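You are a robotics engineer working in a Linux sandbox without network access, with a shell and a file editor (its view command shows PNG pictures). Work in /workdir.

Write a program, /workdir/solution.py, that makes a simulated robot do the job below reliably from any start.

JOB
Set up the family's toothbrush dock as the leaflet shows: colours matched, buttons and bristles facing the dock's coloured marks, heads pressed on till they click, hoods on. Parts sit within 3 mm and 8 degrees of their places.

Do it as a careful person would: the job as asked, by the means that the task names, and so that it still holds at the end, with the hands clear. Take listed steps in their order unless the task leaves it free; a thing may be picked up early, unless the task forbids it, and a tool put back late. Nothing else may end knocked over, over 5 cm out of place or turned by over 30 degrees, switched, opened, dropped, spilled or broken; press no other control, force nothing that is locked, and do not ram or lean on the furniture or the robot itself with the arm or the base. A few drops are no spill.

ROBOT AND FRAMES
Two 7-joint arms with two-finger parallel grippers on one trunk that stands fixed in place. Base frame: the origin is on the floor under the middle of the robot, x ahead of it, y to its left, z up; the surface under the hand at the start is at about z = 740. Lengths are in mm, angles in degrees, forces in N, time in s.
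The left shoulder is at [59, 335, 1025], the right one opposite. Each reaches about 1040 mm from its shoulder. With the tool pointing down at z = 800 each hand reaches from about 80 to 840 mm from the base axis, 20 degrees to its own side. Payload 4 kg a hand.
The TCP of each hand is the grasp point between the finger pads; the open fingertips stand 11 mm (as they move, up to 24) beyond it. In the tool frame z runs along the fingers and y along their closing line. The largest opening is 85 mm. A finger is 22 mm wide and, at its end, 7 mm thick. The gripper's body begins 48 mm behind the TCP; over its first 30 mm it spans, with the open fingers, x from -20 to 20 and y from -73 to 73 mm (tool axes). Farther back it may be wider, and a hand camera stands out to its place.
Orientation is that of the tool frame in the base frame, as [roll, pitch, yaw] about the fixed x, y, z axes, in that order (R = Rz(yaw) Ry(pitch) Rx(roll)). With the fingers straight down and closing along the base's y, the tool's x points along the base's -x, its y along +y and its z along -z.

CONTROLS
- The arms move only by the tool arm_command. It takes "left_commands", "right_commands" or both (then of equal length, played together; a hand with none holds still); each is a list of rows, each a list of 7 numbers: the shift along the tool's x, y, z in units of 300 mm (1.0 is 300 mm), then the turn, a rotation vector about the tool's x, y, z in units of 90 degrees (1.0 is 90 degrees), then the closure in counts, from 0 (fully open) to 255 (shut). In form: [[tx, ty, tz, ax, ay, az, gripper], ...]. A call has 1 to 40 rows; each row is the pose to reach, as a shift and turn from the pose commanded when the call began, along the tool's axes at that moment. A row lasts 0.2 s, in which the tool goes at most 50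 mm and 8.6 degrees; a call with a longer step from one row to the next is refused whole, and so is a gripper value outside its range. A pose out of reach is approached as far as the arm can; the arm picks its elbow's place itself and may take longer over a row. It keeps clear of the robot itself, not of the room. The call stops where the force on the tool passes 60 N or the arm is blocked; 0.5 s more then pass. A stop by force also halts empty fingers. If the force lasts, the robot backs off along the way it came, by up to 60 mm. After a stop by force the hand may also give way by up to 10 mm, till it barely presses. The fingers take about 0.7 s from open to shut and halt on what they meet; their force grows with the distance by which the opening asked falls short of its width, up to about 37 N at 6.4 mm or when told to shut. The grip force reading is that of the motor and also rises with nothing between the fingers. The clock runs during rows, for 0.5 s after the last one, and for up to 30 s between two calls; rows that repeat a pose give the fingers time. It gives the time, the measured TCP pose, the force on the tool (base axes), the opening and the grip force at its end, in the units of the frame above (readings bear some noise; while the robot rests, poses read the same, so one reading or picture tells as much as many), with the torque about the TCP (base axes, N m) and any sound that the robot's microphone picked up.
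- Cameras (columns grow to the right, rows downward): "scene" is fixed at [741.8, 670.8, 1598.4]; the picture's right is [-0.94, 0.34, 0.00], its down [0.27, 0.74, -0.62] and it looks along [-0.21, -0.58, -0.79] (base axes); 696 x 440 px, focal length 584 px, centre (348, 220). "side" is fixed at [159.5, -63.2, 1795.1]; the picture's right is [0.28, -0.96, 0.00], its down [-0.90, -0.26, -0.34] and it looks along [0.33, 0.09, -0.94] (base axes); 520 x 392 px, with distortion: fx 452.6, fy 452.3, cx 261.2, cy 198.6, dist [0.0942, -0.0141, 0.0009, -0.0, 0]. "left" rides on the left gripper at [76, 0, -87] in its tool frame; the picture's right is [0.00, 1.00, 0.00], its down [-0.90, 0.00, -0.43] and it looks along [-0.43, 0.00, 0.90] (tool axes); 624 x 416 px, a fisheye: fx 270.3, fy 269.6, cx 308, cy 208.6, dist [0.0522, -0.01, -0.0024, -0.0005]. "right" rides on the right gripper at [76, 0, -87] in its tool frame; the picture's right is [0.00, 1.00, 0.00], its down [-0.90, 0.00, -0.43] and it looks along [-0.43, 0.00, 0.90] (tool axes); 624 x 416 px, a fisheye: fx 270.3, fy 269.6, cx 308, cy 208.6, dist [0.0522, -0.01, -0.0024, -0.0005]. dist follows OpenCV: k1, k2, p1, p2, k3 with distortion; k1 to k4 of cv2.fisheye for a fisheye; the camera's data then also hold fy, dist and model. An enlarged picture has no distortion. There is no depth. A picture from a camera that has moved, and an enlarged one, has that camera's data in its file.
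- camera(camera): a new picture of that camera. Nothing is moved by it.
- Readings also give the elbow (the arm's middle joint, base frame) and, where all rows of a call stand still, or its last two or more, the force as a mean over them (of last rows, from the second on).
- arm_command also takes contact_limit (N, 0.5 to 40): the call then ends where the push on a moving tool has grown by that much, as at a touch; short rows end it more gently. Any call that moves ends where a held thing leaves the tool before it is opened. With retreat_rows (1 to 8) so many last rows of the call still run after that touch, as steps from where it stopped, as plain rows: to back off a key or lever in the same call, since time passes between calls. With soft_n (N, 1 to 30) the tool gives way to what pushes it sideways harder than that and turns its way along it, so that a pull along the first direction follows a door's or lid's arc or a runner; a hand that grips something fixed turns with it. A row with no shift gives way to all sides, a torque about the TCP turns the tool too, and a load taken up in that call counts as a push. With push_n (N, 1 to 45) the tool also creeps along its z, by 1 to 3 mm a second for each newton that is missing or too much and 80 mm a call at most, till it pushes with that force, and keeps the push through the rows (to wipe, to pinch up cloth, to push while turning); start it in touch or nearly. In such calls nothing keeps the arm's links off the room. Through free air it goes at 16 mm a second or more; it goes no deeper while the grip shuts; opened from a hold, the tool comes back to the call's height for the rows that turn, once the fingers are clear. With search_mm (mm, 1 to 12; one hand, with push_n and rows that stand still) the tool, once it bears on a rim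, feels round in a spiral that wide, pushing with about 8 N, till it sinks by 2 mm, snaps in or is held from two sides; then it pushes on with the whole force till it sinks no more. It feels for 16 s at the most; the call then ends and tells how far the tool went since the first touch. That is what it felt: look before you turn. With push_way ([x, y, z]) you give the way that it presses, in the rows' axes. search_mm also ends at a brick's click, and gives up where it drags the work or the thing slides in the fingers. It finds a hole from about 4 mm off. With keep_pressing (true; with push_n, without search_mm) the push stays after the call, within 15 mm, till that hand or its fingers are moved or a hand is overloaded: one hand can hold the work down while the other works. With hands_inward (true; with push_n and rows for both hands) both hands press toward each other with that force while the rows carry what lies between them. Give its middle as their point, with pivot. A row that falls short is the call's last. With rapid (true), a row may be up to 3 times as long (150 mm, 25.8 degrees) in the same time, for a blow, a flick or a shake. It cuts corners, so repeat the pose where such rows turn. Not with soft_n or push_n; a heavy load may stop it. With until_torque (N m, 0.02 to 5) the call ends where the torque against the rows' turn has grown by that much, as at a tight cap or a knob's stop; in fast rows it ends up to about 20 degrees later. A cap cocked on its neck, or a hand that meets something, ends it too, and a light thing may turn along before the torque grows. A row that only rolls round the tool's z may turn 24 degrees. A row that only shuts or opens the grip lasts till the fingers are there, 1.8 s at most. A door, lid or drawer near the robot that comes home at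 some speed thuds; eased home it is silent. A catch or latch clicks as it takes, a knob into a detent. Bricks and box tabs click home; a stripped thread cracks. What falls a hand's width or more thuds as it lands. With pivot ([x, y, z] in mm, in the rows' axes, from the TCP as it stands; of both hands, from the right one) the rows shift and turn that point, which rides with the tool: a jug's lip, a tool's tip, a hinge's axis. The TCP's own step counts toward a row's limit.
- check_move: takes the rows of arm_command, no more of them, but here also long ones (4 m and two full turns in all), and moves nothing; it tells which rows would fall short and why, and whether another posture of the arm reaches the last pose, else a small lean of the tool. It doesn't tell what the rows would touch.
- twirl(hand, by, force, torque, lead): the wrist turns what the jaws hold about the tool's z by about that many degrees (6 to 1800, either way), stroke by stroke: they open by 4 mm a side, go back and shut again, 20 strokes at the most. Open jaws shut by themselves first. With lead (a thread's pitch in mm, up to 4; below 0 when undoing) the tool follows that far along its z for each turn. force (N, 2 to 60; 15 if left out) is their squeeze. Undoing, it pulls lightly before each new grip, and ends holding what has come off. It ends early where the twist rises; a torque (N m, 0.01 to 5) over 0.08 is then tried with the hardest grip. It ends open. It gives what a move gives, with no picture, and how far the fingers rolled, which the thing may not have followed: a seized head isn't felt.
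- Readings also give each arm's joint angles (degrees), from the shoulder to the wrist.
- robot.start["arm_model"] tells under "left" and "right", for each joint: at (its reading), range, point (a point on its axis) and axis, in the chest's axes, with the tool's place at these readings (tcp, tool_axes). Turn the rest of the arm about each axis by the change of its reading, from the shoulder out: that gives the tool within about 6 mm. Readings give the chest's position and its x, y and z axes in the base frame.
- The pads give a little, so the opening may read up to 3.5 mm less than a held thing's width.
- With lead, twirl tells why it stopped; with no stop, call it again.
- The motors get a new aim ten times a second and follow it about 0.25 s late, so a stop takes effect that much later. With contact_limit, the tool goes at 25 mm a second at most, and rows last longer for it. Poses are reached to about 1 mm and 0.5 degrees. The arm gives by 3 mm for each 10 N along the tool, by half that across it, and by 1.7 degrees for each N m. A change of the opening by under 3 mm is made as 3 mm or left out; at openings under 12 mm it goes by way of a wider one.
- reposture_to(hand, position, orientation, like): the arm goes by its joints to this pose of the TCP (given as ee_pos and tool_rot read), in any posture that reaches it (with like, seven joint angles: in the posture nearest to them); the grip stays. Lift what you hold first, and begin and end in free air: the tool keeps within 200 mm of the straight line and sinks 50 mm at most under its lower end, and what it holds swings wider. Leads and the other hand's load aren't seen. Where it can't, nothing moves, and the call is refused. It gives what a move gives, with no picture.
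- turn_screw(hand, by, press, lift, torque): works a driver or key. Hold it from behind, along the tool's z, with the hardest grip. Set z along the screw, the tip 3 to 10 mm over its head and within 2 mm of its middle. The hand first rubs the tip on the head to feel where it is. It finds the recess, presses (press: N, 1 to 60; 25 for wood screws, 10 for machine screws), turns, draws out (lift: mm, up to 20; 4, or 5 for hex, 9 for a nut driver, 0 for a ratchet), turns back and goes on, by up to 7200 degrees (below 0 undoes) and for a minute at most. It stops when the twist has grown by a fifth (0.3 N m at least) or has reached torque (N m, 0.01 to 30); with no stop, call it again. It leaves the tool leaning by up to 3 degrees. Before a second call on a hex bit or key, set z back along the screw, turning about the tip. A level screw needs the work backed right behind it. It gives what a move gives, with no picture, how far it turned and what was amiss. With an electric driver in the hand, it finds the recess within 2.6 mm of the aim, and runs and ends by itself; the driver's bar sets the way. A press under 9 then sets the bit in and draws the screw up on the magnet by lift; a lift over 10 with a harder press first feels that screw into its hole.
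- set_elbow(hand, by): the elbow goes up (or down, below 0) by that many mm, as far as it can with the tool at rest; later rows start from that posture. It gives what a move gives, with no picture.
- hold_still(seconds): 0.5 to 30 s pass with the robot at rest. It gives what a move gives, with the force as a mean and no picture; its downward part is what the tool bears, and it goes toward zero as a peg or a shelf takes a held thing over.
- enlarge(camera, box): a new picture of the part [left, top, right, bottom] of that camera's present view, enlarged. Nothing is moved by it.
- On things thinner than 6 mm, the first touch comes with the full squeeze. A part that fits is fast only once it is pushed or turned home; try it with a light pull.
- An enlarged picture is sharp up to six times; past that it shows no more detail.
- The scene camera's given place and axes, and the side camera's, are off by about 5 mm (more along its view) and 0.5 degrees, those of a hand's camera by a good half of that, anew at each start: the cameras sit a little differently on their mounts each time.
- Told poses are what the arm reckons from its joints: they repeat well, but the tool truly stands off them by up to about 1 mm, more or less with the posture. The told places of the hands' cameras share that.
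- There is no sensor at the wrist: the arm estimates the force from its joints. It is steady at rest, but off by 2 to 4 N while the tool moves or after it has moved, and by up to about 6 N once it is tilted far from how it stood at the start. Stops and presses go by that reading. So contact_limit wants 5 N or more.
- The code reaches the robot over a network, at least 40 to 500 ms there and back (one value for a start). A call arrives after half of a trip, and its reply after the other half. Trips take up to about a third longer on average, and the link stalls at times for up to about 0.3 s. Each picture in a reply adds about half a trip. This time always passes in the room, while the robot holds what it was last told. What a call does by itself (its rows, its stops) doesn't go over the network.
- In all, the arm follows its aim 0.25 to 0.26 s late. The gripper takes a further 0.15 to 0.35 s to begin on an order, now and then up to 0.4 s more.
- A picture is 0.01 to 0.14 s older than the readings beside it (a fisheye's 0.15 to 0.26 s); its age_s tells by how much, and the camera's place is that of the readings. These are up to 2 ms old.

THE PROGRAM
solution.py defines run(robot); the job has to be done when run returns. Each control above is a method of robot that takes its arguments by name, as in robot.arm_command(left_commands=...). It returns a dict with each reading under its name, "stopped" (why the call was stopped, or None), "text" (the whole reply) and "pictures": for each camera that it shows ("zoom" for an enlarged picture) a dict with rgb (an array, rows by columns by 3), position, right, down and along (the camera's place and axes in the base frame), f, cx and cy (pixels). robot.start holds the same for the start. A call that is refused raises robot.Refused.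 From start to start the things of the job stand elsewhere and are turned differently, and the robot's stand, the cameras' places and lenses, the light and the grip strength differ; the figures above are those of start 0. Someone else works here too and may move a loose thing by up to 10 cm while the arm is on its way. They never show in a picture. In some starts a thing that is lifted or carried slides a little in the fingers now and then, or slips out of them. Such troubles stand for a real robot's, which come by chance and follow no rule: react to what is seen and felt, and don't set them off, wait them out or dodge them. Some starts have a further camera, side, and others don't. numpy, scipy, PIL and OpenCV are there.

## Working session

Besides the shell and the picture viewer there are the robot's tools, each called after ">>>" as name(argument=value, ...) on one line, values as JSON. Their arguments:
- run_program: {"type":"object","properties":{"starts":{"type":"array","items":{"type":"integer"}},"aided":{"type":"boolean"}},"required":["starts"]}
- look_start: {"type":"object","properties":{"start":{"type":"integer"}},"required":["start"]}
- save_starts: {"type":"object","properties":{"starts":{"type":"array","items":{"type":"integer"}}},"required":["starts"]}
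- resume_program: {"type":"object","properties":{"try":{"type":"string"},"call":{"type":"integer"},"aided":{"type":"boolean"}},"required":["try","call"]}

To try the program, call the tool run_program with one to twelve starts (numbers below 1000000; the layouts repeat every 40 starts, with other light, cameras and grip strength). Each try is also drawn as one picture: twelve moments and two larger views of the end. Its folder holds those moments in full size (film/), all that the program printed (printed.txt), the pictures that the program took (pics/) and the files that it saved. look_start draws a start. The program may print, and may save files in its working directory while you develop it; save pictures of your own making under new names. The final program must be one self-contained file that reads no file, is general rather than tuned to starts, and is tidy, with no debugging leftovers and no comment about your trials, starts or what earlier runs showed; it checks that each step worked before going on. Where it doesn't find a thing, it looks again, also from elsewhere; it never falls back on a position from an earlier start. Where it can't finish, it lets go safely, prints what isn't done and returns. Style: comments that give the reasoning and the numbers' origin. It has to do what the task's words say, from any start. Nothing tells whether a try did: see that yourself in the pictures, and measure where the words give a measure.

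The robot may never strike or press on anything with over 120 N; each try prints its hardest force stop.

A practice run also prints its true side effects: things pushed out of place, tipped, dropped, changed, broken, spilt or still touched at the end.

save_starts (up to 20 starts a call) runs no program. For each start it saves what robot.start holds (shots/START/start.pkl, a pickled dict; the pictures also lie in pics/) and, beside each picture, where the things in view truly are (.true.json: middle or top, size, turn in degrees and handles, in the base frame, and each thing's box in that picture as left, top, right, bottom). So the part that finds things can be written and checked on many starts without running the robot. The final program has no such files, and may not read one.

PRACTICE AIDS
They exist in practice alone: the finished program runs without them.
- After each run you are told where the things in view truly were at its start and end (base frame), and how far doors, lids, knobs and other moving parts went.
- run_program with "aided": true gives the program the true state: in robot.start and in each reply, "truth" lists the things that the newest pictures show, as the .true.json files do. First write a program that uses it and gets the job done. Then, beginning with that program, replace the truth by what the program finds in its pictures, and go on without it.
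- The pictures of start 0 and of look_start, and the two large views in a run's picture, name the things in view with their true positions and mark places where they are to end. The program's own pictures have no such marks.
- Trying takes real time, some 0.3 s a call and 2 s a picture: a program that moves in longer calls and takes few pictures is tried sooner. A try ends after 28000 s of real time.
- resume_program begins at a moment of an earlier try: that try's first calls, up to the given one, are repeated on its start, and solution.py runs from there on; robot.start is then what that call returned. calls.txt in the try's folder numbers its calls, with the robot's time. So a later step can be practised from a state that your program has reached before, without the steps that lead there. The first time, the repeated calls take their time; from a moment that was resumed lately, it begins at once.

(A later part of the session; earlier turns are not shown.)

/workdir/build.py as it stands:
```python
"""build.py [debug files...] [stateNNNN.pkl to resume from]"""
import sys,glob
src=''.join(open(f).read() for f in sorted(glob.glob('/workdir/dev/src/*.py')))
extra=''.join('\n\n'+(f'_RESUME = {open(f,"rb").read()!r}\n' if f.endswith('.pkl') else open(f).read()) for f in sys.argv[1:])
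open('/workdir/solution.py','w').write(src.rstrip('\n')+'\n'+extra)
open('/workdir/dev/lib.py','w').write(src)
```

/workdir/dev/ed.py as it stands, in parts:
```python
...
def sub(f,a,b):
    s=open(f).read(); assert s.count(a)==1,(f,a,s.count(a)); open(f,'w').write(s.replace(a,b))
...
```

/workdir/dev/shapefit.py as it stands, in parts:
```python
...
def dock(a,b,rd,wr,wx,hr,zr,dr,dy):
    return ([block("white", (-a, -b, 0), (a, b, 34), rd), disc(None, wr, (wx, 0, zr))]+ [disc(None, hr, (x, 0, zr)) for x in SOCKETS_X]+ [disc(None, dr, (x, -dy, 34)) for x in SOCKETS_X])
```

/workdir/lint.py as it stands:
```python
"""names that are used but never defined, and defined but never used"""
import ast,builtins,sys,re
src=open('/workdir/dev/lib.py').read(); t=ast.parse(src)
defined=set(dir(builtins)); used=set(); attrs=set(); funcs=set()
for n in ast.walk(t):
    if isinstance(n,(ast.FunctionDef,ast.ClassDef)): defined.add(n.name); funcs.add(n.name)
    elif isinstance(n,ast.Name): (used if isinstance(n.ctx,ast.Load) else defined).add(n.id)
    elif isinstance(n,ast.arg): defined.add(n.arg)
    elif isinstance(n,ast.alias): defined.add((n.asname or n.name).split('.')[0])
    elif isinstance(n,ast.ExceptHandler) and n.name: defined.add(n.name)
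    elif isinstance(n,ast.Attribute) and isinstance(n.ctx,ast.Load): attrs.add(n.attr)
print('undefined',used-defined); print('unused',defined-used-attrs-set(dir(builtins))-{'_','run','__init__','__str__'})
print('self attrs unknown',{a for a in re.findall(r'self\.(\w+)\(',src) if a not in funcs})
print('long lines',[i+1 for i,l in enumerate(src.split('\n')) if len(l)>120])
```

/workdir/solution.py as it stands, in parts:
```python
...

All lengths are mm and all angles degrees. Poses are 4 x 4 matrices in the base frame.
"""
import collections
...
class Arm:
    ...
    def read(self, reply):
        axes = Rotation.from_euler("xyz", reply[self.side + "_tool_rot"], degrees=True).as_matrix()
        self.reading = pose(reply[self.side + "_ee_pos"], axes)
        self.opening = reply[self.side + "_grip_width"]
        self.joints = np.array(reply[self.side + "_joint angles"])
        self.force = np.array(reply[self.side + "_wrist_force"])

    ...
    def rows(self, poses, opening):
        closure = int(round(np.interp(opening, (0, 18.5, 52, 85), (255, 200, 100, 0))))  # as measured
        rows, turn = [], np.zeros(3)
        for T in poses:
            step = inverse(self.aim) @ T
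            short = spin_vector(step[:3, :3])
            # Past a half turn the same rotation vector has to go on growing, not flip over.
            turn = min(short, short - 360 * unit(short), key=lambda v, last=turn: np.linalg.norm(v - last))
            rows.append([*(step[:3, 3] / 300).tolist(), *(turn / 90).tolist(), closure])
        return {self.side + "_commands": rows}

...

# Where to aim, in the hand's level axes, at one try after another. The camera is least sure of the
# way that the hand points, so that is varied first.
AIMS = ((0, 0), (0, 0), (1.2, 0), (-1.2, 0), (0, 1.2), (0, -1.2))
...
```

```bash
cd /workdir && sed -n 451,900p dev/src/60_job.py
```

```text
        self.close_on(plan)
        loose = apply(part.pose, part.corners)[:, 2].min() < TABLE_Z + 4
        arm.move([shifted(arm.aim, (14 if loose else part.kind.entry + 5) * UP)], step=8, rest=0)
        arm.check_load()
        return True

    def over(self, plan):
        """The pose over the grip in which the fingers are clear of the part."""
        rise = lift(self.room.ground(4), plan.tool, hand_points(round(plan.face[2] / 2)))
        return shifted(plan.tool, max(rise, 25) * UP)

    def reach_for(self, plan):
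        arm = plan.arm
        if gap(arm.pose, plan.tool)[0] > 12:
            self.travel(arm, self.over(plan), margin=4)
        if arm.feel([plan.tool], step=5)["stopped"] and gap(arm.pose, plan.tool)[0] > 2.5:
            self.give_up_grip(plan, "met something on their way to")

    def close_on(self, plan):
        arm, part, width = plan.arm, plan.part, plan.face[2]
        held, point = inverse(arm.pose) @ part.pose, part.grip_point(plan.face)
        arm.grip(width - part.kind.squeeze)
        if abs(arm.opening - width) > 2.2:
            self.give_up_grip(plan, "didn't close well on")
        # Closing draws the part to the middle and squares its faces to the pads.
        axes = (inverse(plan.tool) @ part.pose if part.kind.faces else held)[:3, :3]
        arm.held = pose(apply(held, point) * (1, 0, 1), axes) @ pose(-point)
        arm.load, part.gripped_at = part, arm.opening

    def give_up_grip(self, plan, trouble):
        plan.arm.shunned.append(plan.tool)
        plan.arm.grip(plan.opening)
        plan.arm.move([self.over(plan)], step=10)
        raise Setback(f"the fingers {trouble} the {plan.part}")

    def measure_load(self, arm):
        """Finds how the load sits in the fingers, where it may have slid or swung. Returns whether it shows."""
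        part = arm.load
        shape = part.shape + (CREASES + PANEL * part.yaw_known if part.kind is HANDLES else [])
        # The fingers leave little of it to see, so a wrong pose can fit too. The freer fit is
        # therefore the last resort, and any change has to fit clearly better: among many tries,
        # one gains up to 10 in evidence by chance.
        for spread, border, margin in (DRAWN_DOWN, 10, 0), (SWUNG, 27, 12):
            view = arm.zoom(apply(arm.pose @ arm.held, part.points), border)
            guess = view.tool @ arm.held
            grip = pose(apply(view.tool, (0, 0, fingertip_z(arm.opening) - 8)), tool_axes(attitude(view.tool)[0], 0))
            sunk, (place, ahead, aside) = shifted(guess, -5 * UP), grip[:3, [3, 0, 1]].T
            if spread is DRAWN_DOWN:
                starts = [search(shape, [sunk], [view], 6, plane=UP[None])]
            else:
                swings = np.linspace(-30, 30, 11) * min(100 / part.kind.height, 1)
                starts = [search(shape, turned(T, (-5, 0, 5), place, ahead), [view], 20, plane=np.array([ahead, UP]))
                          for T in turned(sunk, swings, place, aside)]
            firm = fit(shape, guess, [view], FIRM, frame=grip)
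            slid = likeliest(fit(shape, guess, [view], spread, start=T, frame=grip) for T in starts)
            result = slid if slid.support > SEEN and slid.evidence > 1.25 * firm.evidence + margin else firm
            if result.support > (0.68 if spread is DRAWN_DOWN else 0.45):
                arm.held = inverse(view.tool) @ result.pose
                return True
        return False

    # ----- placing -----------------------------------------------------------------------------

    def stack(self, x):
        """The parts in place at that socket, from the bottom up."""
        return [part for kind in STEPS for part in self.parts if part.kind is kind and part.socket == x]

    @staticmethod
    def as_one(stack):
        """The shape of a whole stack in which each part sits right, and its pose."""
        shape = [piece for part in stack for piece in moved(part.shape, on_brush(part.kind))]
        return shape, upright(stack[0].pose[:3, 3], yaw_of(stack[-1].pose))

    def seat_of(self, kind, x):
        return self.dock.pose @ pose(np.add(kind.seat, (x, 0, 0)))

    def carry_to_dock(self, arm, T):
        """Comes in square to the dock, and so not over the beaker or the other brushes."""
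        side = np.sign(apply(inverse(self.dock.pose), arm.pose[:3, 3])[1])
        before = shifted(T, side * 115 * self.dock.pose[:3, 1])
        detour = np.linalg.norm((arm.pose - T)[:2, 3]) > 130 and arm.strain(before) < 6 \
            and lift(self.room.ground(22, [arm.load]), before, self.bulk(arm)) <= 0
        self.travel(arm, *([before] if detour else []), T)

    def view_seat(self, arm, x, goal):
        """Brings the load over its seat. Returns a view of the dock there, or two of the brush."""
        entry, stack, views = arm.load.kind.entry, self.stack(x), []
        if not stack:
            self.carry_to_dock(arm, shifted(goal, (entry + 27) * UP) @ inverse(arm.held))
            return [arm.zoom(apply(self.dock.pose, (x, 0, 34)), 85)]
        points = np.vstack([apply(below.pose, below.points) for below in stack])
        points = points[points[:, 2] > points[:, 2].max() - 45]
        for side in 1, -1:
            T = self.peek(arm, shifted(goal, (entry + 12) * UP) @ inverse(arm.held), points, side)
            if views:
                self.travel(arm, T, margin=9)
            else:
                self.carry_to_dock(arm, T)
            views.append(arm.zoom(points, 10))
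        return views

    def measure_socket(self, part, x, goal, views):
        """Returns `goal` as moved by what the views show of the dock round an empty socket."""
        blockers = self.blockers(goal, [part, self.dock])
        known, moved_on = (
            fit(DOCK, T, views, (2, 2, 0.6, 0.1, 0.1, 1), blockers, frame=T @ pose((x, 0, 34)))
            for T in (self.dock.pose, search(DOCK, [self.dock.pose], views, 8, blockers)))
        # The load may hide all but the dock's long edges, and then any shift along them fits as well.
        result = moved_on if moved_on.evidence > 1.25 * known.evidence + 12 else known
        if result.support < SEEN:
            self.dock.lost = True
            raise Setback("the dock isn't where it was")
        self.shift(self.dock, upright(result.pose[:3, 3], yaw_of(result.pose)))
        mouth = apply(result.pose, (x, 0, 34))
        return upright(mouth + (part.kind.seat[2] - 34) * UP, yaw_of(self.dock.pose if part.kind.period else goal))

    def measure_stack(self, part, x, goal, views):
        """Returns `goal` as moved by what the views show of the brush that takes the part."""
        stack = self.stack(x)
        shape, base = self.as_one(stack)
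        blockers = self.blockers(base, [part, *stack])
        result = fit(shape, search(shape, [base], views, 7, blockers), views, IN_SOCKET, blockers)
        if result.support < 0.45:
            self.dock.lost = True
            for below in stack:
                below.checked = False
            raise Setback(f"the brush for the {part} isn't where it was")
        mouth = on_axis(result.pose @ on_brush(part.kind), part.kind.entry)[0]
        twist = wrap(yaw_of(result.pose) - yaw_of(self.dock.pose)) if part.kind is HOODS else 0  # it follows the head
        return upright(mouth - part.kind.entry * UP, yaw_of(goal) + twist)

    def put(self, arm, x, goal):
        """Sets the load into its seat at socket x and lets go."""
        part, kind = arm.load, arm.load.kind
        for aim in AIMS:
            views, held = self.view_seat(arm, x, goal), arm.held
            seen = self.measure_load(arm)
            room = self.room.pose_costs([part, *self.stack(x)])(arm, goal @ inverse(arm.held), arm.opening + 9, 0)
            if not seen or (max(gap(held, arm.held)) > 5 and room == np.inf):
                arm.shunned.append(goal @ inverse(held))
                raise Setback(f"the {part} has shifted too far in the fingers")
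            views = [view.screened([(part.shape, view.tool @ arm.held)]) for view in views]
            seat = (self.measure_stack if self.stack(x) else self.measure_socket)(part, x, goal, views)
            tool = seat @ inverse(arm.held)
            tool = shifted(tool, spin([0, 0, attitude(tool)[0]])[:, :2] @ aim)
            above = shifted(tool, (kind.entry + 6) * UP)
            self.travel(arm, shifted(above, 8 * UP), margin=4)
            arm.go([above])
            # A head starts to grip its shaft 13 mm short of its seat, and one that has missed stops at
            # 20. A push of 12 N tells the two well apart: it takes the first down to about 7.
            clicked = arm.feel([above, shifted(tool, (11 if kind is HEADS else -1.5) * UP)]).get("heard")
            clicked = clicked or (kind is HEADS and arm.press(12))
            arm.check_load()
            if arm.pose[2, 3] - tool[2, 3] < kind.binds or not self.comes_off(arm, x):
                break
            arm.go([shifted(arm.aim, max(above[2, 3] + 5 - arm.aim[2, 3], 0) * UP)])
        else:
            for below in self.stack(x):
                below.checked = False
            raise Setback(f"the {part} won't go on")
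        part.needs_press = kind is HEADS and not (clicked or arm.press(CLICK_FORCE))
        self.let_go(arm, seat)
        part.socket, part.checked, part.doubts = x, False, 0

    def comes_off(self, arm, x):
        """Backs off after a miss. If the brush comes along, the load was on it after all."""
        rise = 17 * UP  # less than a socket's depth
        arm.go([shifted(arm.aim, rise)], step=8)
        if not self.stack(x):
            return True
        shape, base = self.as_one(self.stack(x))
        view = arm.zoom(on_axis(base, 100, 170), 25)
        blockers = self.blockers(base, [arm.load, *self.stack(x)]) + [(arm.load.shape, arm.pose @ arm.held)]
        stayed, came = (fit(shape, search(shape, [T], [view], 3, blockers), [view], IN_SOCKET, blockers)
                        for T in (base, shifted(base, rise)))
        if likeliest([stayed, came]) is stayed or came.support < SEEN:
            return True
        arm.feel([shifted(arm.aim, -rise)])
        return False

    def set_down(self, arm, goal):
        """Sets the load down on the table."""
        part = arm.load
        self.travel(arm, shifted(goal, 30 * UP) @ inverse(arm.held))
        seen = self.measure_load(arm)
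        tool = goal @ inverse(arm.held)
        tool = shifted(tool, max(lift(self.room.ground(0, [part]), tool, hand_points(round(arm.opening))), 0) * UP)
        if seen:
            arm.go([shifted(tool, 10 * UP)])
        arm.feel([shifted(tool, -2 * UP)], step=2)
        arm.check_load()
        if lean_of(goal) < 30:  # it settles on its foot
            goal = upright(goal[:3, 3], yaw_of(goal))
        self.let_go(arm, part.rested(goal[:3, :3], np.array([*on_axis(goal, part.kind.height / 2)[0, :2], TABLE_Z])))

    def free_hand(self, arm):
        """Sets a load down nearby, the way up that it is nearest to, and as level as the hand allows."""
        part, lean = arm.load, wrap(attitude(arm.pose)[1] - upright_tilt(arm.held))
        pick = Plan(0, arm, part, (0, 0, arm.opening), 0, arm.opening, arm.held, None)
        spots = self.room.free_spots(part, [arm.pose[:2, 3]]) + self.room.free_spots(part)
        plans = next(filter(None, (self.room.layings([pick], spots, 90 * round(lean / 90) + np.unique([-off, off]))
                                   for off in range(0, 46, 5))), None)
        if not plans:
            raise Setback(f"no place to set the {part} down")
        self.set_down(arm, min(plans, key=lambda plan: plan.cost + np.dot(
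            gap(plan.goal @ inverse(arm.held), arm.pose), (0.01, 0.02))).goal)

    # ----- making sure -------------------------------------------------------------------------

    def see_on_seat(self, part):
        """Measures a part that has been let go. Returns how far it stands proud, or None if it isn't there."""
        kind, stack = part.kind, self.stack(part.socket)
        below = stack[:stack.index(part)]
        points = on_axis(part.pose, -25 * bool(below), kind.height)
        front, view = yaw_of(self.dock.pose) - 90, None
        for side in sorted((front - 25, front + 25, front + 155, front - 155), key=lambda side: abs(wrap(side - 180))):
            try:
                view = self.look_aslant(points, side).zoom(points, 30)
            except Setback:
                continue
            seat = self.seat_of(kind, part.socket)
            if below:  # it goes by the brush, which has some play in its socket
                shape, base = self.as_one(below)
                blockers = self.blockers(base, below)
                seen = fit(shape, search(shape, [base], [view], 4, blockers), [view], IN_SOCKET, blockers)
                seat = pose((seen.pose @ on_brush(kind))[:3, 3], seat[:3, :3])
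            blockers, play = self.blockers(seat, [part]), 0.3 if below else 2
            turns = turned(seat, np.arange(-48, 49, 6) if kind.faces else [0])
            guesses = (search(part.shape, turns, [view], 2 * play, blockers),
                       search(part.shape, [shifted(seat, 10 * UP)], [view], 12, blockers, plane=UP[None]))
            home, proud = (fit(part.shape, T, [view], (play, play, 1, 1, 1, 4), blockers) for T in guesses)
            result = proud if proud.evidence > 1.15 * home.evidence else home
            if result.support > SEEN:
                part.pose = upright(result.pose[:3, 3], yaw_of(result.pose if kind.faces else part.pose))
                return result.pose[2, 3] - seat[2, 3]
        if view is None:
            raise Setback(f"no place to look at the {part} from")
        return None

    def check(self, part):
        """Looks whether a part that has been let go sits right, and sees to it if it doesn't."""
        x, kind, stack = part.socket, part.kind, self.stack(part.socket)
        part.doubts += 1
        proud = self.see_on_seat(part)
        if proud is None:
            was = self.dock.pose
            self.find(self.dock)
            if gap(was, self.dock.pose)[0] > 3:
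                return
            for other in stack:
                other.checked = False
            for other in stack[stack.index(part):]:
                other.lose(other.pose)
            raise Setback(f"the {part} isn't in its place any more")
        if kind is HANDLES:
            try:
                self.read_button(part)
            finally:  # it has just been seen there, so one poor picture doesn't make it lost
                part.lost, part.socket = False, x
        off = inverse(self.seat_of(kind, x)) @ part.pose
        # Heights read 1 mm too great, give or take 0.6. A part that is down is centred by its seat.
        if proud > 3.3 or np.hypot(*off[:2, 3]) > 5 or part.needs_press:
            if kind in (HEADS, HOODS):  # drawing these off could pull the whole brush out
                self.press_on_top(part)
            elif stack[-1] is part:
                part.socket = None
            raise Setback(f"the {part} didn't sit right")
        twist = wrap(yaw_of(off), kind.period) if kind.period else 0
        brush = [other for other in stack if other.kind in (HANDLES, HEADS)]
        if part in brush:  # once clicked together they turn as one, so they share their error
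            twist = np.mean([wrap(yaw_of(other.pose) - yaw_of(self.dock.pose)) for other in brush])
        if abs(twist) > (6 if self.looked_over else kind.twist) + self.turns[part]:
            self.turns[part] += 1
            self.turn_in_place(part, -twist)
        else:
            part.checked, part.doubts = True, 0

    def turn_in_place(self, part, angle):
        """Grips a part that sits in its seat and turns it about the brush's axis."""
        stack = self.stack(part.socket)
        pivot, cost = on_axis(stack[0].pose, 160)[0], self.room.pose_costs(stack[:stack.index(part) + 1])
        plan = self.feasible(self.room.plans(self.room.picks(self.arms, part, cost),
                                             turned(part.pose, [angle], pivot)[0], 360, cost))
        if not plan:
            raise Setback(f"the {part} is out of the fingers' reach")
        plan.arm.asked_opening = plan.opening
        self.travel(plan.arm, shifted(self.over(plan), 15 * UP))
        self.reach_for(plan)
        self.close_on(plan)
        plan.arm.feel(turned(plan.arm.aim, (angle / 2, angle), pivot))
        for other in stack if part.kind is not HOODS else ():
            other.pose = turned(other.pose, [angle], pivot)[0]
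        self.let_go(plan.arm, plan.goal)

    def press_on_top(self, part):
        """Pushes a head or a hood home with the shut fingertips, whose seam crosses its width."""
        top, cost = on_axis(part.pose, part.kind.height)[0], self.room.pose_costs(self.stack(part.socket))
        ways = []
        for arm, turn, tilt in itertools.product(self.arms, (90, 270), (-10, 0, 10, 20)):
            axes = tool_axes(yaw_of(part.pose) + turn, tilt)
            T = pose(top - fingertip_z(0) * axes[:, 2], axes)
            ways.append((cost(arm, T, 0, 30) + (tilt / 12) ** 2, arm, T))
        _, arm, T = min(ways, key=lambda way: way[0])
        arm.asked_opening = 0
        self.travel(arm, shifted(T, 14 * UP), margin=6)
        if not arm.feel([shifted(T, -4 * UP)]).get("heard"):
            arm.press(CLICK_FORCE + 4 if part.kind is HEADS else 10)
        arm.move([shifted(arm.aim, 30 * UP)], step=12)
        part.needs_press, part.pose = False, self.seat_of(part.kind, part.socket)

    # ----- the steps ---------------------------------------------------------------------------

    def feasible(self, plans):
        """The first of the plans that the arm itself finds in reach all along."""
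        refused = []
        for plan in plans:
            arm, part, tool = plan.arm, plan.part, plan.tool
            end = plan.goal @ inverse(plan.held)
            if len(refused) == 12:
                break
            if any(arm is other and gap(tool, T)[1] + gap(end, E)[1] < 35 and gap(end, E)[0] < 60
                   for other, T, E in refused):
                continue
            hand = hand_points(round(plan.opening))
            loaded = np.vstack([hand, apply(plan.held, part.points)])
            self.make_way(arm)
            with contextlib.suppress(Setback):
                if arm.can_follow(self.room.route(arm, arm.aim, tool, hand)[::2] + [tool]
                                  + self.room.route(arm, tool, end, loaded, without=[part], low=True)):
                    return plan
            refused.append((arm, tool, end))
        return None

    def shunt(self, parts, onward):
        """Moves one of the parts to where it stands free, or at least a step nearer to that."""
        for part in parts:
            choices = [self.room.relays(self.arms, part, [0], onward)] if part.standing \
                else self.room.rightings(self.arms, part)
            plan = next(filter(None, (self.feasible(filter(part.untried, plans)) for plans in choices)), None)
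            if plan:
                if self.take(plan):
                    part.laid_at.append(plan.goal)
                    self.set_down(plan.arm, plan.goal)
                return
        part = min(parts, key=lambda part: self.setbacks[part])
        self.setbacks[part] += 1
        self.fetch(part, apply(part.pose, part.points))

    def fill(self, kind, x):
        """One go at getting a part of this kind into its place at socket x."""
        colour = self.colours[x] if kind in (HANDLES, RINGS) else None
        parts = [part for part in self.parts if part.kind is kind and part.colour == colour and part.socket is None]
        if parts[0].standing and not parts[0].yaw_known:
            self.read_button(parts[0])
        goal, stack = self.seat_of(kind, x), self.stack(x)
        picks = cheapest_first(pick for part in parts if part.standing for pick in self.room.picks(self.arms, part))
        onward = functools.partial(self.room.plans, goal=goal, period=kind.period,
                                   cost=self.room.pose_costs(stack + (parts if len(parts) == 1 else [])))
        plan = self.feasible([plan for plan in onward(picks) if plan.cost < 9])
        if not plan:
            return self.shunt(parts, onward)
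        try:
            if self.take(plan):
                self.put(plan.arm, x, plan.goal)
        finally:
            part = plan.part
            if part.lost and np.linalg.norm((part.pose - goal)[:2, 3]) < 10:  # it may have dropped into place
                part.lost, part.pose, part.socket, part.checked = False, plan.goal, x, False

    def undone(self):
        """The (kind, socket) pairs that are still to be filled, in the leaflet's order."""
        # The far end first: a hand that leans in from the robot's side then passes over less.
        sockets = sorted(SOCKETS_X, key=lambda x: -min(
            np.linalg.norm(self.seat_of(HANDLES, x)[:2, 3] - arm.shoulder[:2]) for arm in self.arms))
        return [(kind, x) for kind in STEPS for x in ([WELL_X] if kind is BEAKERS else sockets)
                if not any(part.kind is kind for part in self.stack(x))]

    def advance(self):
        """Does what is most pressing. Returns False when nothing is left to do."""
        for arm in self.arms:
            self.mend_wrist(arm)
        lost = [body for body in self.room.bodies if body.lost]
        unchecked = [part for x in (WELL_X, *SOCKETS_X) for part in self.stack(x)
                     if not part.checked and part.doubts < 4]
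        if not self.colours:
            self.take_stock()
        elif any(arm.load for arm in self.arms):
            self.free_hand(next(arm for arm in self.arms if arm.load))
        elif unchecked and not self.dock.lost:
            self.check(unchecked[0])
        elif lost:
            self.find(min(lost, key=lambda body: (isinstance(body, Part), -body.corners[:, 2].max())))
        elif self.undone():
            # Within a step, a socket that gives trouble waits till the others have made room.
            step = [task for task in self.undone() if task[0] is self.undone()[0][0]]
            kind, x = min(step, key=lambda task: self.setbacks[task])
            try:
                self.fill(kind, x)
            except Setback:
                self.setbacks[kind, x] += 1
                raise
        elif not self.looked_over:
            self.looked_over = True
            for x in WELL_X, *SOCKETS_X:
                self.stack(x)[0].checked = self.stack(x)[-1].checked = False
        else:
            return False
        return True

    def work(self):
        for _ in range(200):  # some 50 goes do it when all is well
            try:
                if not self.advance():
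                    break
            # A picture that shows nothing of use may also leave the arithmetic with nothing to go on.
            except (Setback, self.robot.Refused, ValueError, IndexError, cv2.error) as trouble:
                print(f"Setback: {trouble}.")
                self.setbacks[str(trouble)] += 1
                if self.setbacks[str(trouble)] > 5:
                    break

    def withdraw(self):
        """Sets down whatever is still held and takes the hands clear."""
        for arm in sorted(self.arms, key=lambda arm: arm.load is None):
            for _ in range(3):
                with contextlib.suppress(Setback, self.robot.Refused):
                    if arm.load:
                        self.free_hand(arm)
                    self.park(arm)

    def report(self):
        if not self.colours:
            print("Not done: nothing has been set up.")
            return
        missing = [f"{self.colours.get(x, 'dock')}'s {kind.name}" for kind, x in self.undone()]
        doubtful = [str(part) for part in self.parts if part.socket is not None and not part.checked]
        if missing:
            print("Not done: " + ", ".join(missing) + ".")
        if doubtful:
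            print("Placed, but not seen to sit right: " + ", ".join(doubtful) + ".")
        if not missing and not doubtful:
            print("The dock is set up.")


def run(robot):
    job = Job(robot)
    job.work()
    job.withdraw()
    job.report()
```

```bash
cd /workdir && cat dev/ed.py && cat > /tmp/e.py <<'EOF'
import sys; sys.path.insert(0,'/workdir/dev')
from ed import *
sub(H,'''All lengths are mm and all angles degrees. Poses are 4 x 4 matrices in the base frame.
''','''The hand cameras survey the table and are calibrated on the dock. Each part is then measured by
fitting its outline to enlarged pictures: where it stands, again in the fingers, and once more in its
seat. What has slipped or been moved is searched for and taken again.

All lengths are mm and all angles degrees. Poses are 4 x 4 matrices in the base frame.
''')
sub(J,'''and any change has to fit clearly better: among many tries,
        # one gains up to 10 in evidence by chance.''','''and any change has to fit clearly better: the best of many
        # wrong poses gains up to 10 in evidence by chance.''')
sub(J,"at one try after another. The camera is least sure of the\n# way that the hand points, so that is varied first.",
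      "after each miss. The camera is least sure of the way that\n# the hand points, so that is varied first, by about the play that the fits have.")
sub(J,"# Heights read 1 mm too great, give or take 0.6. A part that is down is centred by its seat.",
      "# A fitted height is good to about 2.5 mm at worst. A part that is down is centred by its seat.")
sub(A,"(255, 200, 100, 0))))  # as measured","(255, 200, 100, 0))))  # the gripper's counts")
EOF
python3 /tmp/e.py && python3 build.py && python3 lint.py && grep -n -i -E "trial|start [0-9]|earlier run|debug|TODO|truth" solution.py; python3 -c "import ast;ast.parse(open('/workdir/solution.py').read())"; md5sum solution.py
```

```text
S='/workdir/dev/src/10_shapes.py';V='/workdir/dev/src/20_vision.py';U='/workdir/dev/src/30_survey.py';A='/workdir/dev/src/40_arm.py';P='/workdir/dev/src/50_plan.py';J='/workdir/dev/src/60_job.py';D='/workdir/dev/debug.py';H='/workdir/dev/src/00_head.py'
def sub(f,a,b):
    s=open(f).read(); assert s.count(a)==1,(f,a,s.count(a)); open(f,'w').write(s.replace(a,b))
def span(f,a,b,new):
    """replace from the start of a up to (not including) b"""
    s=open(f).read(); assert s.count(a)==1,(f,a,s.count(a)); i=s.index(a); j=s.index(b,i+len(a)) if b else len(s); open(f,'w').write(s[:i]+new+s[j:])
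undefined set()
unused set()
self attrs unknown set()
long lines []
d804b4a58b117dacf85dfaf029cc67d4  solution.py
```

```bash
cd /workdir && cat > /tmp/e.py <<'EOF'
import sys; sys.path.insert(0,'/workdir/dev')
from ed import *
sub(J,"by about the play that the fits have.","by about the play between a part and its seat.")
sub(J,"# A fitted height is good to about 2.5 mm at worst. A part that is down is centred by its seat.",
      "# The fit puts a part about 1 mm too high, with a scatter of 0.6, and four times that is allowed.\n        # A part that is down is centred by its seat.")
EOF
python3 /tmp/e.py && python3 build.py && python3 lint.py && md5sum solution.py && cp solution.py bak/solution_030.py
```

```text
undefined set()
unused set()
self attrs unknown set()
long lines []
d98c49276d65ae99cc83474ac780d5ac  solution.py
```

>>> run_program(starts=[20,21,22,23,24,25])

```text
start 20: the program ran to its end; ended at 1146 s after 620 calls; force stops 0; side effects: none; picture: runs/030_start20/film.png
truly, at the start (base frame, mm): toothbrush dock middle [652.0, 38.0, 757.0], turned -86.0 degrees; rinsing beaker middle [430.0, -34.0, 780.0], turned 11.0 degrees; teal toothbrush handle middle [654.0, 511.0, 825.0], turned -88.0 degrees; teal collar ring middle [549.0, 261.0, 744.0], turned -178.0 degrees; bristle hood middle [457.0, 100.0, 754.0], turned 76.0 degrees; pink toothbrush handle middle [536.0, 512.0, 825.0], turned -112.0 degrees; pink collar ring middle [649.0, 331.0, 744.0], turned -56.0 degrees; bristle hood middle [554.0, 205.0, 754.0], turned 2.0 degrees; yellow toothbrush handle middle [605.0, 270.0, 825.0], turned -26.0 degrees; yellow collar ring middle [778.0, 68.0, 744.0], turned 179.0 degrees; bristle hood middle [416.0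, 295.0, 754.0], turned -13.0 degrees; red toothbrush handle middle [470.0, 282.0, 825.0], turned -76.0 degrees; red collar ring middle [844.0, 134.0, 744.0], turned -28.0 degrees; bristle hood middle [543.0, -84.0, 754.0], turned 177.0 degrees; toothbrush head middle [537.0, -144.0, 793.0], turned -100.0 degrees; toothbrush head middle [528.0, -193.0, 793.0], turned -100.0 degrees
truly, at the end (base frame, mm): toothbrush dock middle [652.0, 38.0, 757.0], turned -86.0 degrees; rinsing beaker middle [660.0, -80.0, 802.0], turned -45.0 degrees; teal toothbrush handle middle [642.0, 172.0, 833.0], turned -86.0 degrees; teal collar ring middle [643.0, 172.0, 893.0], turned 96.0 degrees; bristle hood middle [643.0, 113.0, 961.0], turned 94.0 degrees; pink toothbrush handle middle [647.0, 113.0, 833.0], turned -85.0 degrees; pink collar ring middle [647.0, 113.0, 893.0], turned -141.0 degrees; bristle hood middle [647.0, 53.0, 961.0], turned 95.0 degrees; yellow toothbrush handle middle [651.0, 53.0, 833.0], turned -86.0 degrees; yellow collar ring middle [652.0, 53.0, 893.0], turned 137.0 degrees; bristle hood middle [637.0, 172.0, 961.0], turned -86.0 degrees; red toothbrush handle middle [656.0, -7.0, 833.0], turned -86.0 degrees; red collar ring middle [656.0, -7.0, 893.0], turned -99.0 degrees; bristle hood middle [651.0, -8.0, 961.0], turned 95.0 degrees; toothbrush head middle [639.0, 172.0, 935.0], turned -87.0 degrees; toothbrush head middle [644.0, 113.0, 935.0], turned -86.0 degrees
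Setback: the hood isn't where it was.
The dock is set up.

start 21: the program ran to its end; ended at 1233 s after 653 calls; force stops 0; side effects: none; picture: runs/030_start21/film.png
truly, at the start (base frame, mm): toothbrush dock middle [764.0, 54.0, 757.0], turned 7.0 degrees; rinsing beaker middle [650.0, -74.0, 780.0], turned 22.0 degrees; teal toothbrush handle middle [816.0, 252.0, 825.0], turned -38.0 degrees; teal collar ring middle [521.0, 2.0, 744.0], turned -49.0 degrees; bristle hood middle [540.0, -531.0, 754.0], turned 120.0 degrees; pink toothbrush handle middle [588.0, 288.0, 825.0], turned -147.0 degrees; pink collar ring middle [679.0, 197.0, 744.0], turned 111.0 degrees; bristle hood middle [588.0, -226.0, 754.0], turned 151.0 degrees; yellow toothbrush handle middle [720.0, 148.0, 825.0], turned -24.0 degrees; yellow collar ring middle [470.0, -10.0, 744.0], turned 44.0 degrees; bristle hood middle [735.0, -124.0, 754.0], turned 44.0 degrees; red toothbrush handle middle [599.0, 187.0, 825.0], turned -105.0 degrees; red collar ring middle [473.0, -274.0, 744.0], turned -137.0 degrees; bristle hood middle [698.0, -205.0, 754.0], turned 35.0 degrees; toothbrush head middle [661.0, -324.0, 793.0], turned -117.0 degrees; toothbrush head middle [638.0, -369.0, 793.0], turned -117.0 degrees
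truly, at the end (base frame, mm): toothbrush dock middle [764.0, 54.0, 757.0], turned 7.0 degrees; rinsing beaker middle [881.0, 68.0, 802.0], turned -17.0 degrees; teal toothbrush handle middle [630.0, 39.0, 833.0], turned 7.0 degrees; teal collar ring middle [630.0, 39.0, 893.0], turned -102.0 degrees; bristle hood middle [630.0, 34.0, 961.0], turned -173.0 degrees; pink toothbrush handle middle [690.0, 45.0, 833.0], turned 7.0 degrees; pink collar ring middle [690.0, 46.0, 893.0], turned 29.0 degrees; bristle hood middle [809.0, 55.0, 961.0], turned -172.0 degrees; yellow toothbrush handle middle [749.0, 52.0, 833.0], turned 6.0 degrees; yellow collar ring middle [749.0, 53.0, 893.0], turned 110.0 degrees; bristle hood middle [750.0, 47.0, 961.0], turned 6.0 degrees; red toothbrush handle middle [809.0, 59.0, 833.0], turned 7.0 degrees; red collar ring middle [809.0, 60.0, 893.0], turned -40.0 degrees; bristle hood middle [691.0, 41.0, 961.0], turned 8.0 degrees; toothbrush head middle [630.0, 36.0, 935.0], turned 7.0 degrees; toothbrush head middle [690.0, 43.0, 935.0], turned 7.0 degrees
The dock is set up.

start 22: the program ran to its end; ended at 1285 s after 714 calls; force stops 0; side effects: none; picture: runs/030_start22/film.png
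truly, at the start (base frame, mm): toothbrush dock middle [622.0, 122.0, 757.0], turned 174.0 degrees; rinsing beaker middle [464.0, -85.0, 780.0], turned 165.0 degrees; teal toothbrush handle middle [597.0, 338.0, 825.0], turned -51.0 degrees; teal collar ring middle [511.0, 277.0, 744.0], turned 103.0 degrees; bristle hood middle [690.0, -185.0, 754.0], turned 93.0 degrees; pink toothbrush handle middle [663.0, 393.0, 825.0], turned -163.0 degrees; pink collar ring middle [787.0, -21.0, 744.0], turned -120.0 degrees; bristle hood middle [426.0, -213.0, 754.0], turned 172.0 degrees; yellow toothbrush handle middle [791.0, 273.0, 825.0], turned -19.0 degrees; yellow collar ring middle [824.0, 348.0, 744.0], turned 67.0 degrees; bristle hood middle [606.0, 9.0, 754.0], turned -149.0 degrees; red toothbrush handle middle [518.0, 359.0, 825.0], turned -71.0 degrees; red collar ring middle [666.0, 314.0, 744.0], turned 14.0 degrees; bristle hood middle [635.0, -48.0, 754.0], turned -63.0 degrees; toothbrush head middle [548.0, -147.0, 793.0], turned -83.0 degrees; toothbrush head middle [554.0, -196.0, 793.0], turned -83.0 degrees
truly, at the end (base frame, mm): toothbrush dock middle [622.0, 122.0, 757.0], turned 174.0 degrees; rinsing beaker middle [505.0, 135.0, 802.0], turned 84.0 degrees; teal toothbrush handle middle [757.0, 107.0, 833.0], turned 173.0 degrees; teal collar ring middle [757.0, 107.0, 893.0], turned 157.0 degrees; bristle hood middle [638.0, 125.0, 961.0], turned -7.0 degrees; pink toothbrush handle middle [697.0, 114.0, 833.0], turned 174.0 degrees; pink collar ring middle [697.0, 114.0, 893.0], turned -127.0 degrees; bristle hood middle [579.0, 132.0, 961.0], turned 174.0 degrees; yellow toothbrush handle middle [637.0, 121.0, 833.0], turned 174.0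 degrees; yellow collar ring middle [637.0, 121.0, 893.0], turned -12.0 degrees; bristle hood middle [758.0, 112.0, 961.0], turned 176.0 degrees; red toothbrush handle middle [578.0, 128.0, 833.0], turned 174.0 degrees; red collar ring middle [579.0, 127.0, 893.0], turned -113.0 degrees; bristle hood middle [697.0, 118.0, 961.0], turned -7.0 degrees; toothbrush head middle [697.0, 117.0, 935.0], turned 174.0 degrees; toothbrush head middle [638.0, 123.0, 935.0], turned 174.0 degrees
Setback: the red handle slipped out of the fingers.
The dock is set up.

start 23: the program ran to its end; ended at 2074 s after 1108 calls; force stops 0; side effects: none; picture: runs/030_start23/film.png
truly, at the start (base frame, mm): toothbrush dock middle [447.0, -168.0, 757.0], turned 89.0 degrees; rinsing beaker middle [668.0, -15.0, 780.0], turned -168.0 degrees; teal toothbrush handle middle [754.0, 227.0, 825.0], turned -52.0 degrees; teal collar ring middle [601.0, 49.0, 744.0], turned 20.0 degrees; bristle hood middle [598.0, -249.0, 754.0], turned -98.0 degrees; pink toothbrush handle middle [581.0, 295.0, 825.0], turned -154.0 degrees; pink collar ring middle [499.0, 137.0, 744.0], turned -139.0 degrees; bristle hood middle [818.0, -250.0, 754.0], turned 41.0 degrees; yellow toothbrush handle middle [794.0, 153.0, 825.0], turned -2.0 degrees; yellow collar ring middle [684.0, 74.0, 744.0], turned -144.0 degrees; bristle hood middle [549.0, -258.0, 754.0], turned -123.0 degrees; red toothbrush handle middle [433.0, 163.0, 825.0], turned -98.0 degrees; red collar ring middle [469.0, 34.0, 744.0], turned -133.0 degrees; bristle hood middle [492.0, -391.0, 754.0], turned 8.0 degrees; toothbrush head middle [609.0, -324.0, 793.0], turned -82.0 degrees; toothbrush head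 middle [616.0, -374.0, 793.0], turned -82.0 degrees
truly, at the end (base frame, mm): toothbrush dock middle [447.0, -168.0, 757.0], turned 89.0 degrees; rinsing beaker middle [449.0, -51.0, 802.0], turned -65.0 degrees; teal toothbrush handle middle [444.0, -303.0, 833.0], turned 89.0 degrees; teal collar ring middle [444.0, -303.0, 893.0], turned 109.0 degrees; bristle hood middle [451.0, -182.0, 961.0], turned -91.0 degrees; pink toothbrush handle middle [445.0, -243.0, 833.0], turned 89.0 degrees; pink collar ring middle [446.0, -243.0, 893.0], turned -49.0 degrees; bristle hood middle [448.0, -303.0, 961.0], turned 88.0 degrees; yellow toothbrush handle middle [446.0, -183.0, 833.0], turned 89.0 degrees; yellow collar ring middle [446.0, -182.0, 893.0], turned 124.0 degrees; bristle hood middle [453.0, -122.0, 961.0], turned -91.0 degrees; red toothbrush handle middle [448.0, -123.0, 833.0], turned 89.0 degrees; red collar ring middle [448.0, -123.0, 893.0], turned -44.0 degrees; bristle hood middle [450.0, -243.0, 961.0], turned 91.0 degrees; toothbrush head middle [446.0, -303.0, 935.0], turned 88.0 degrees; toothbrush head middle [448.0, -243.0, 935.0], turned 90.0 degrees
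Setback: the head slipped out of the fingers.
Setback: the head is nowhere to be seen.
Setback: the head is nowhere to be seen.
Setback: the head is nowhere to be seen.
Setback: the head is nowhere to be seen.
The dock is set up.

start 24: the program ran to its end; ended at 1450 s after 663 calls; force stops 0; side effects: none; picture: runs/030_start24/film.png
truly, at the start (base frame, mm): toothbrush dock middle [562.0, 146.0, 757.0], turned -113.0 degrees; rinsing beaker middle [581.0, -179.0, 780.0], turned 64.0 degrees; teal toothbrush handle middle [527.0, 479.0, 825.0], turned -31.0 degrees; teal collar ring middle [382.0, 116.0, 744.0], turned 115.0 degrees; bristle hood middle [385.0, 246.0, 754.0], turned -67.0 degrees; pink toothbrush handle middle [474.0, 489.0, 825.0], turned -101.0 degrees; pink collar ring middle [399.0, 304.0, 744.0], turned -121.0 degrees; bristle hood middle [421.0, 77.0, 754.0], turned 7.0 degrees; yellow toothbrush handle middle [568.0, 400.0, 825.0], turned -6.0 degrees; yellow collar ring middle [580.0, 440.0, 744.0], turned 0.0 degrees; bristle hood middle [327.0, 59.0, 754.0], turned 66.0 degrees; red toothbrush handle middle [472.0, 383.0, 825.0], turned -119.0 degrees; red collar ring middle [621.0, 438.0, 744.0], turned 54.0 degrees; bristle hood middle [519.0, -342.0, 754.0], turned 36.0 degrees; toothbrush head middle [493.0, -108.0, 793.0], turned -116.0 degrees; toothbrush head middle [471.0, -153.0, 793.0], turned -116.0 degrees
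truly, at the end (base frame, mm): toothbrush dock middle [562.0, 146.0, 757.0], turned -113.0 degrees; rinsing beaker middle [517.0, 38.0, 802.0], turned -85.0 degrees; teal toothbrush handle middle [615.0, 270.0, 833.0], turned -112.0 degrees; teal collar ring middle [615.0, 270.0, 893.0], turned 121.0 degrees; bristle hood middle [542.0, 105.0, 961.0], turned 67.0 degrees; pink toothbrush handle middle [592.0, 215.0, 833.0], turned -114.0 degrees; pink collar ring middle [592.0, 215.0, 893.0], turned -129.0 degrees; bristle hood middle [588.0, 217.0, 961.0], turned 69.0 degrees; yellow toothbrush handle middle [569.0, 159.0, 833.0], turned -112.0 degrees; yellow collar ring middle [569.0, 160.0, 893.0], turned -85.0 degrees; bristle hood middle [610.0, 272.0, 961.0], turned 68.0 degrees; red toothbrush handle middle [546.0, 104.0, 833.0], turned -113.0 degrees; red collar ring middle [546.0, 105.0, 893.0], turned -59.0 degrees; bristle hood middle [565.0, 161.0, 961.0], turned 68.0 degrees; toothbrush head middle [589.0, 216.0, 935.0], turned -112.0 degrees; toothbrush head middle [612.0, 271.0, 935.0], turned -111.0 degrees
Setback: the beaker slipped out of the fingers.
The dock is set up.

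start 25: the program ran to its end; ended at 1276 s after 685 calls; force stops 0; side effects: none; picture: runs/030_start25/film.png
truly, at the start (base frame, mm): toothbrush dock middle [851.0, 46.0, 757.0], turned -118.0 degrees; rinsing beaker middle [592.0, -153.0, 780.0], turned 153.0 degrees; teal toothbrush handle middle [698.0, 337.0, 825.0], turned -110.0 degrees; teal collar ring middle [692.0, -139.0, 744.0], turned 140.0 degrees; bristle hood middle [608.0, -72.0, 754.0], turned 107.0 degrees; pink toothbrush handle middle [464.0, 252.0, 825.0], turned -116.0 degrees; pink collar ring middle [667.0, -36.0, 744.0], turned -170.0 degrees; bristle hood middle [517.0, -166.0, 754.0], turned -45.0 degrees; yellow toothbrush handle middle [695.0, 103.0, 825.0], turned -64.0 degrees; yellow collar ring middle [549.0, 254.0, 744.0], turned -136.0 degrees; bristle hood middle [493.0, -410.0, 754.0], turned 123.0 degrees; red toothbrush handle middle [612.0, 166.0, 825.0], turned -63.0 degrees; red collar ring middle [513.0, 23.0, 744.0], turned 1.0 degrees; bristle hood middle [667.0, -250.0, 754.0], turned 175.0 degrees; toothbrush head middle [586.0, -258.0, 793.0], turned -88.0 degrees; toothbrush head middle [588.0, -308.0, 793.0], turned -88.0 degrees
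truly, at the end (base frame, mm): toothbrush dock middle [851.0, 46.0, 757.0], turned -118.0 degrees; rinsing beaker middle [797.0, -58.0, 802.0], turned 110.0 degrees; teal toothbrush handle middle [914.0, 166.0, 833.0], turned -117.0 degrees; teal collar ring middle [915.0, 166.0, 893.0], turned -172.0 degrees; bristle hood middle [911.0, 168.0, 961.0], turned 63.0 degrees; pink toothbrush handle middle [886.0, 113.0, 833.0], turned -116.0 degrees; pink collar ring middle [886.0, 113.0, 893.0], turned 166.0 degrees; bristle hood middle [854.0, 62.0, 961.0], turned 63.0 degrees; yellow toothbrush handle middle [858.0, 60.0, 833.0], turned -118.0 degrees; yellow collar ring middle [859.0, 60.0, 893.0], turned -57.0 degrees; bristle hood middle [827.0, 9.0, 961.0], turned 61.0 degrees; red toothbrush handle middle [831.0, 6.0, 833.0], turned -118.0 degrees; red collar ring middle [831.0, 6.0, 893.0], turned -88.0 degrees; bristle hood middle [882.0, 115.0, 961.0], turned -116.0 degrees; toothbrush head middle [828.0, 8.0, 935.0], turned -119.0 degrees; toothbrush head middle [856.0, 61.0, 935.0], turned -118.0 degrees
Setback: no way round the walls.
The dock is set up.
```

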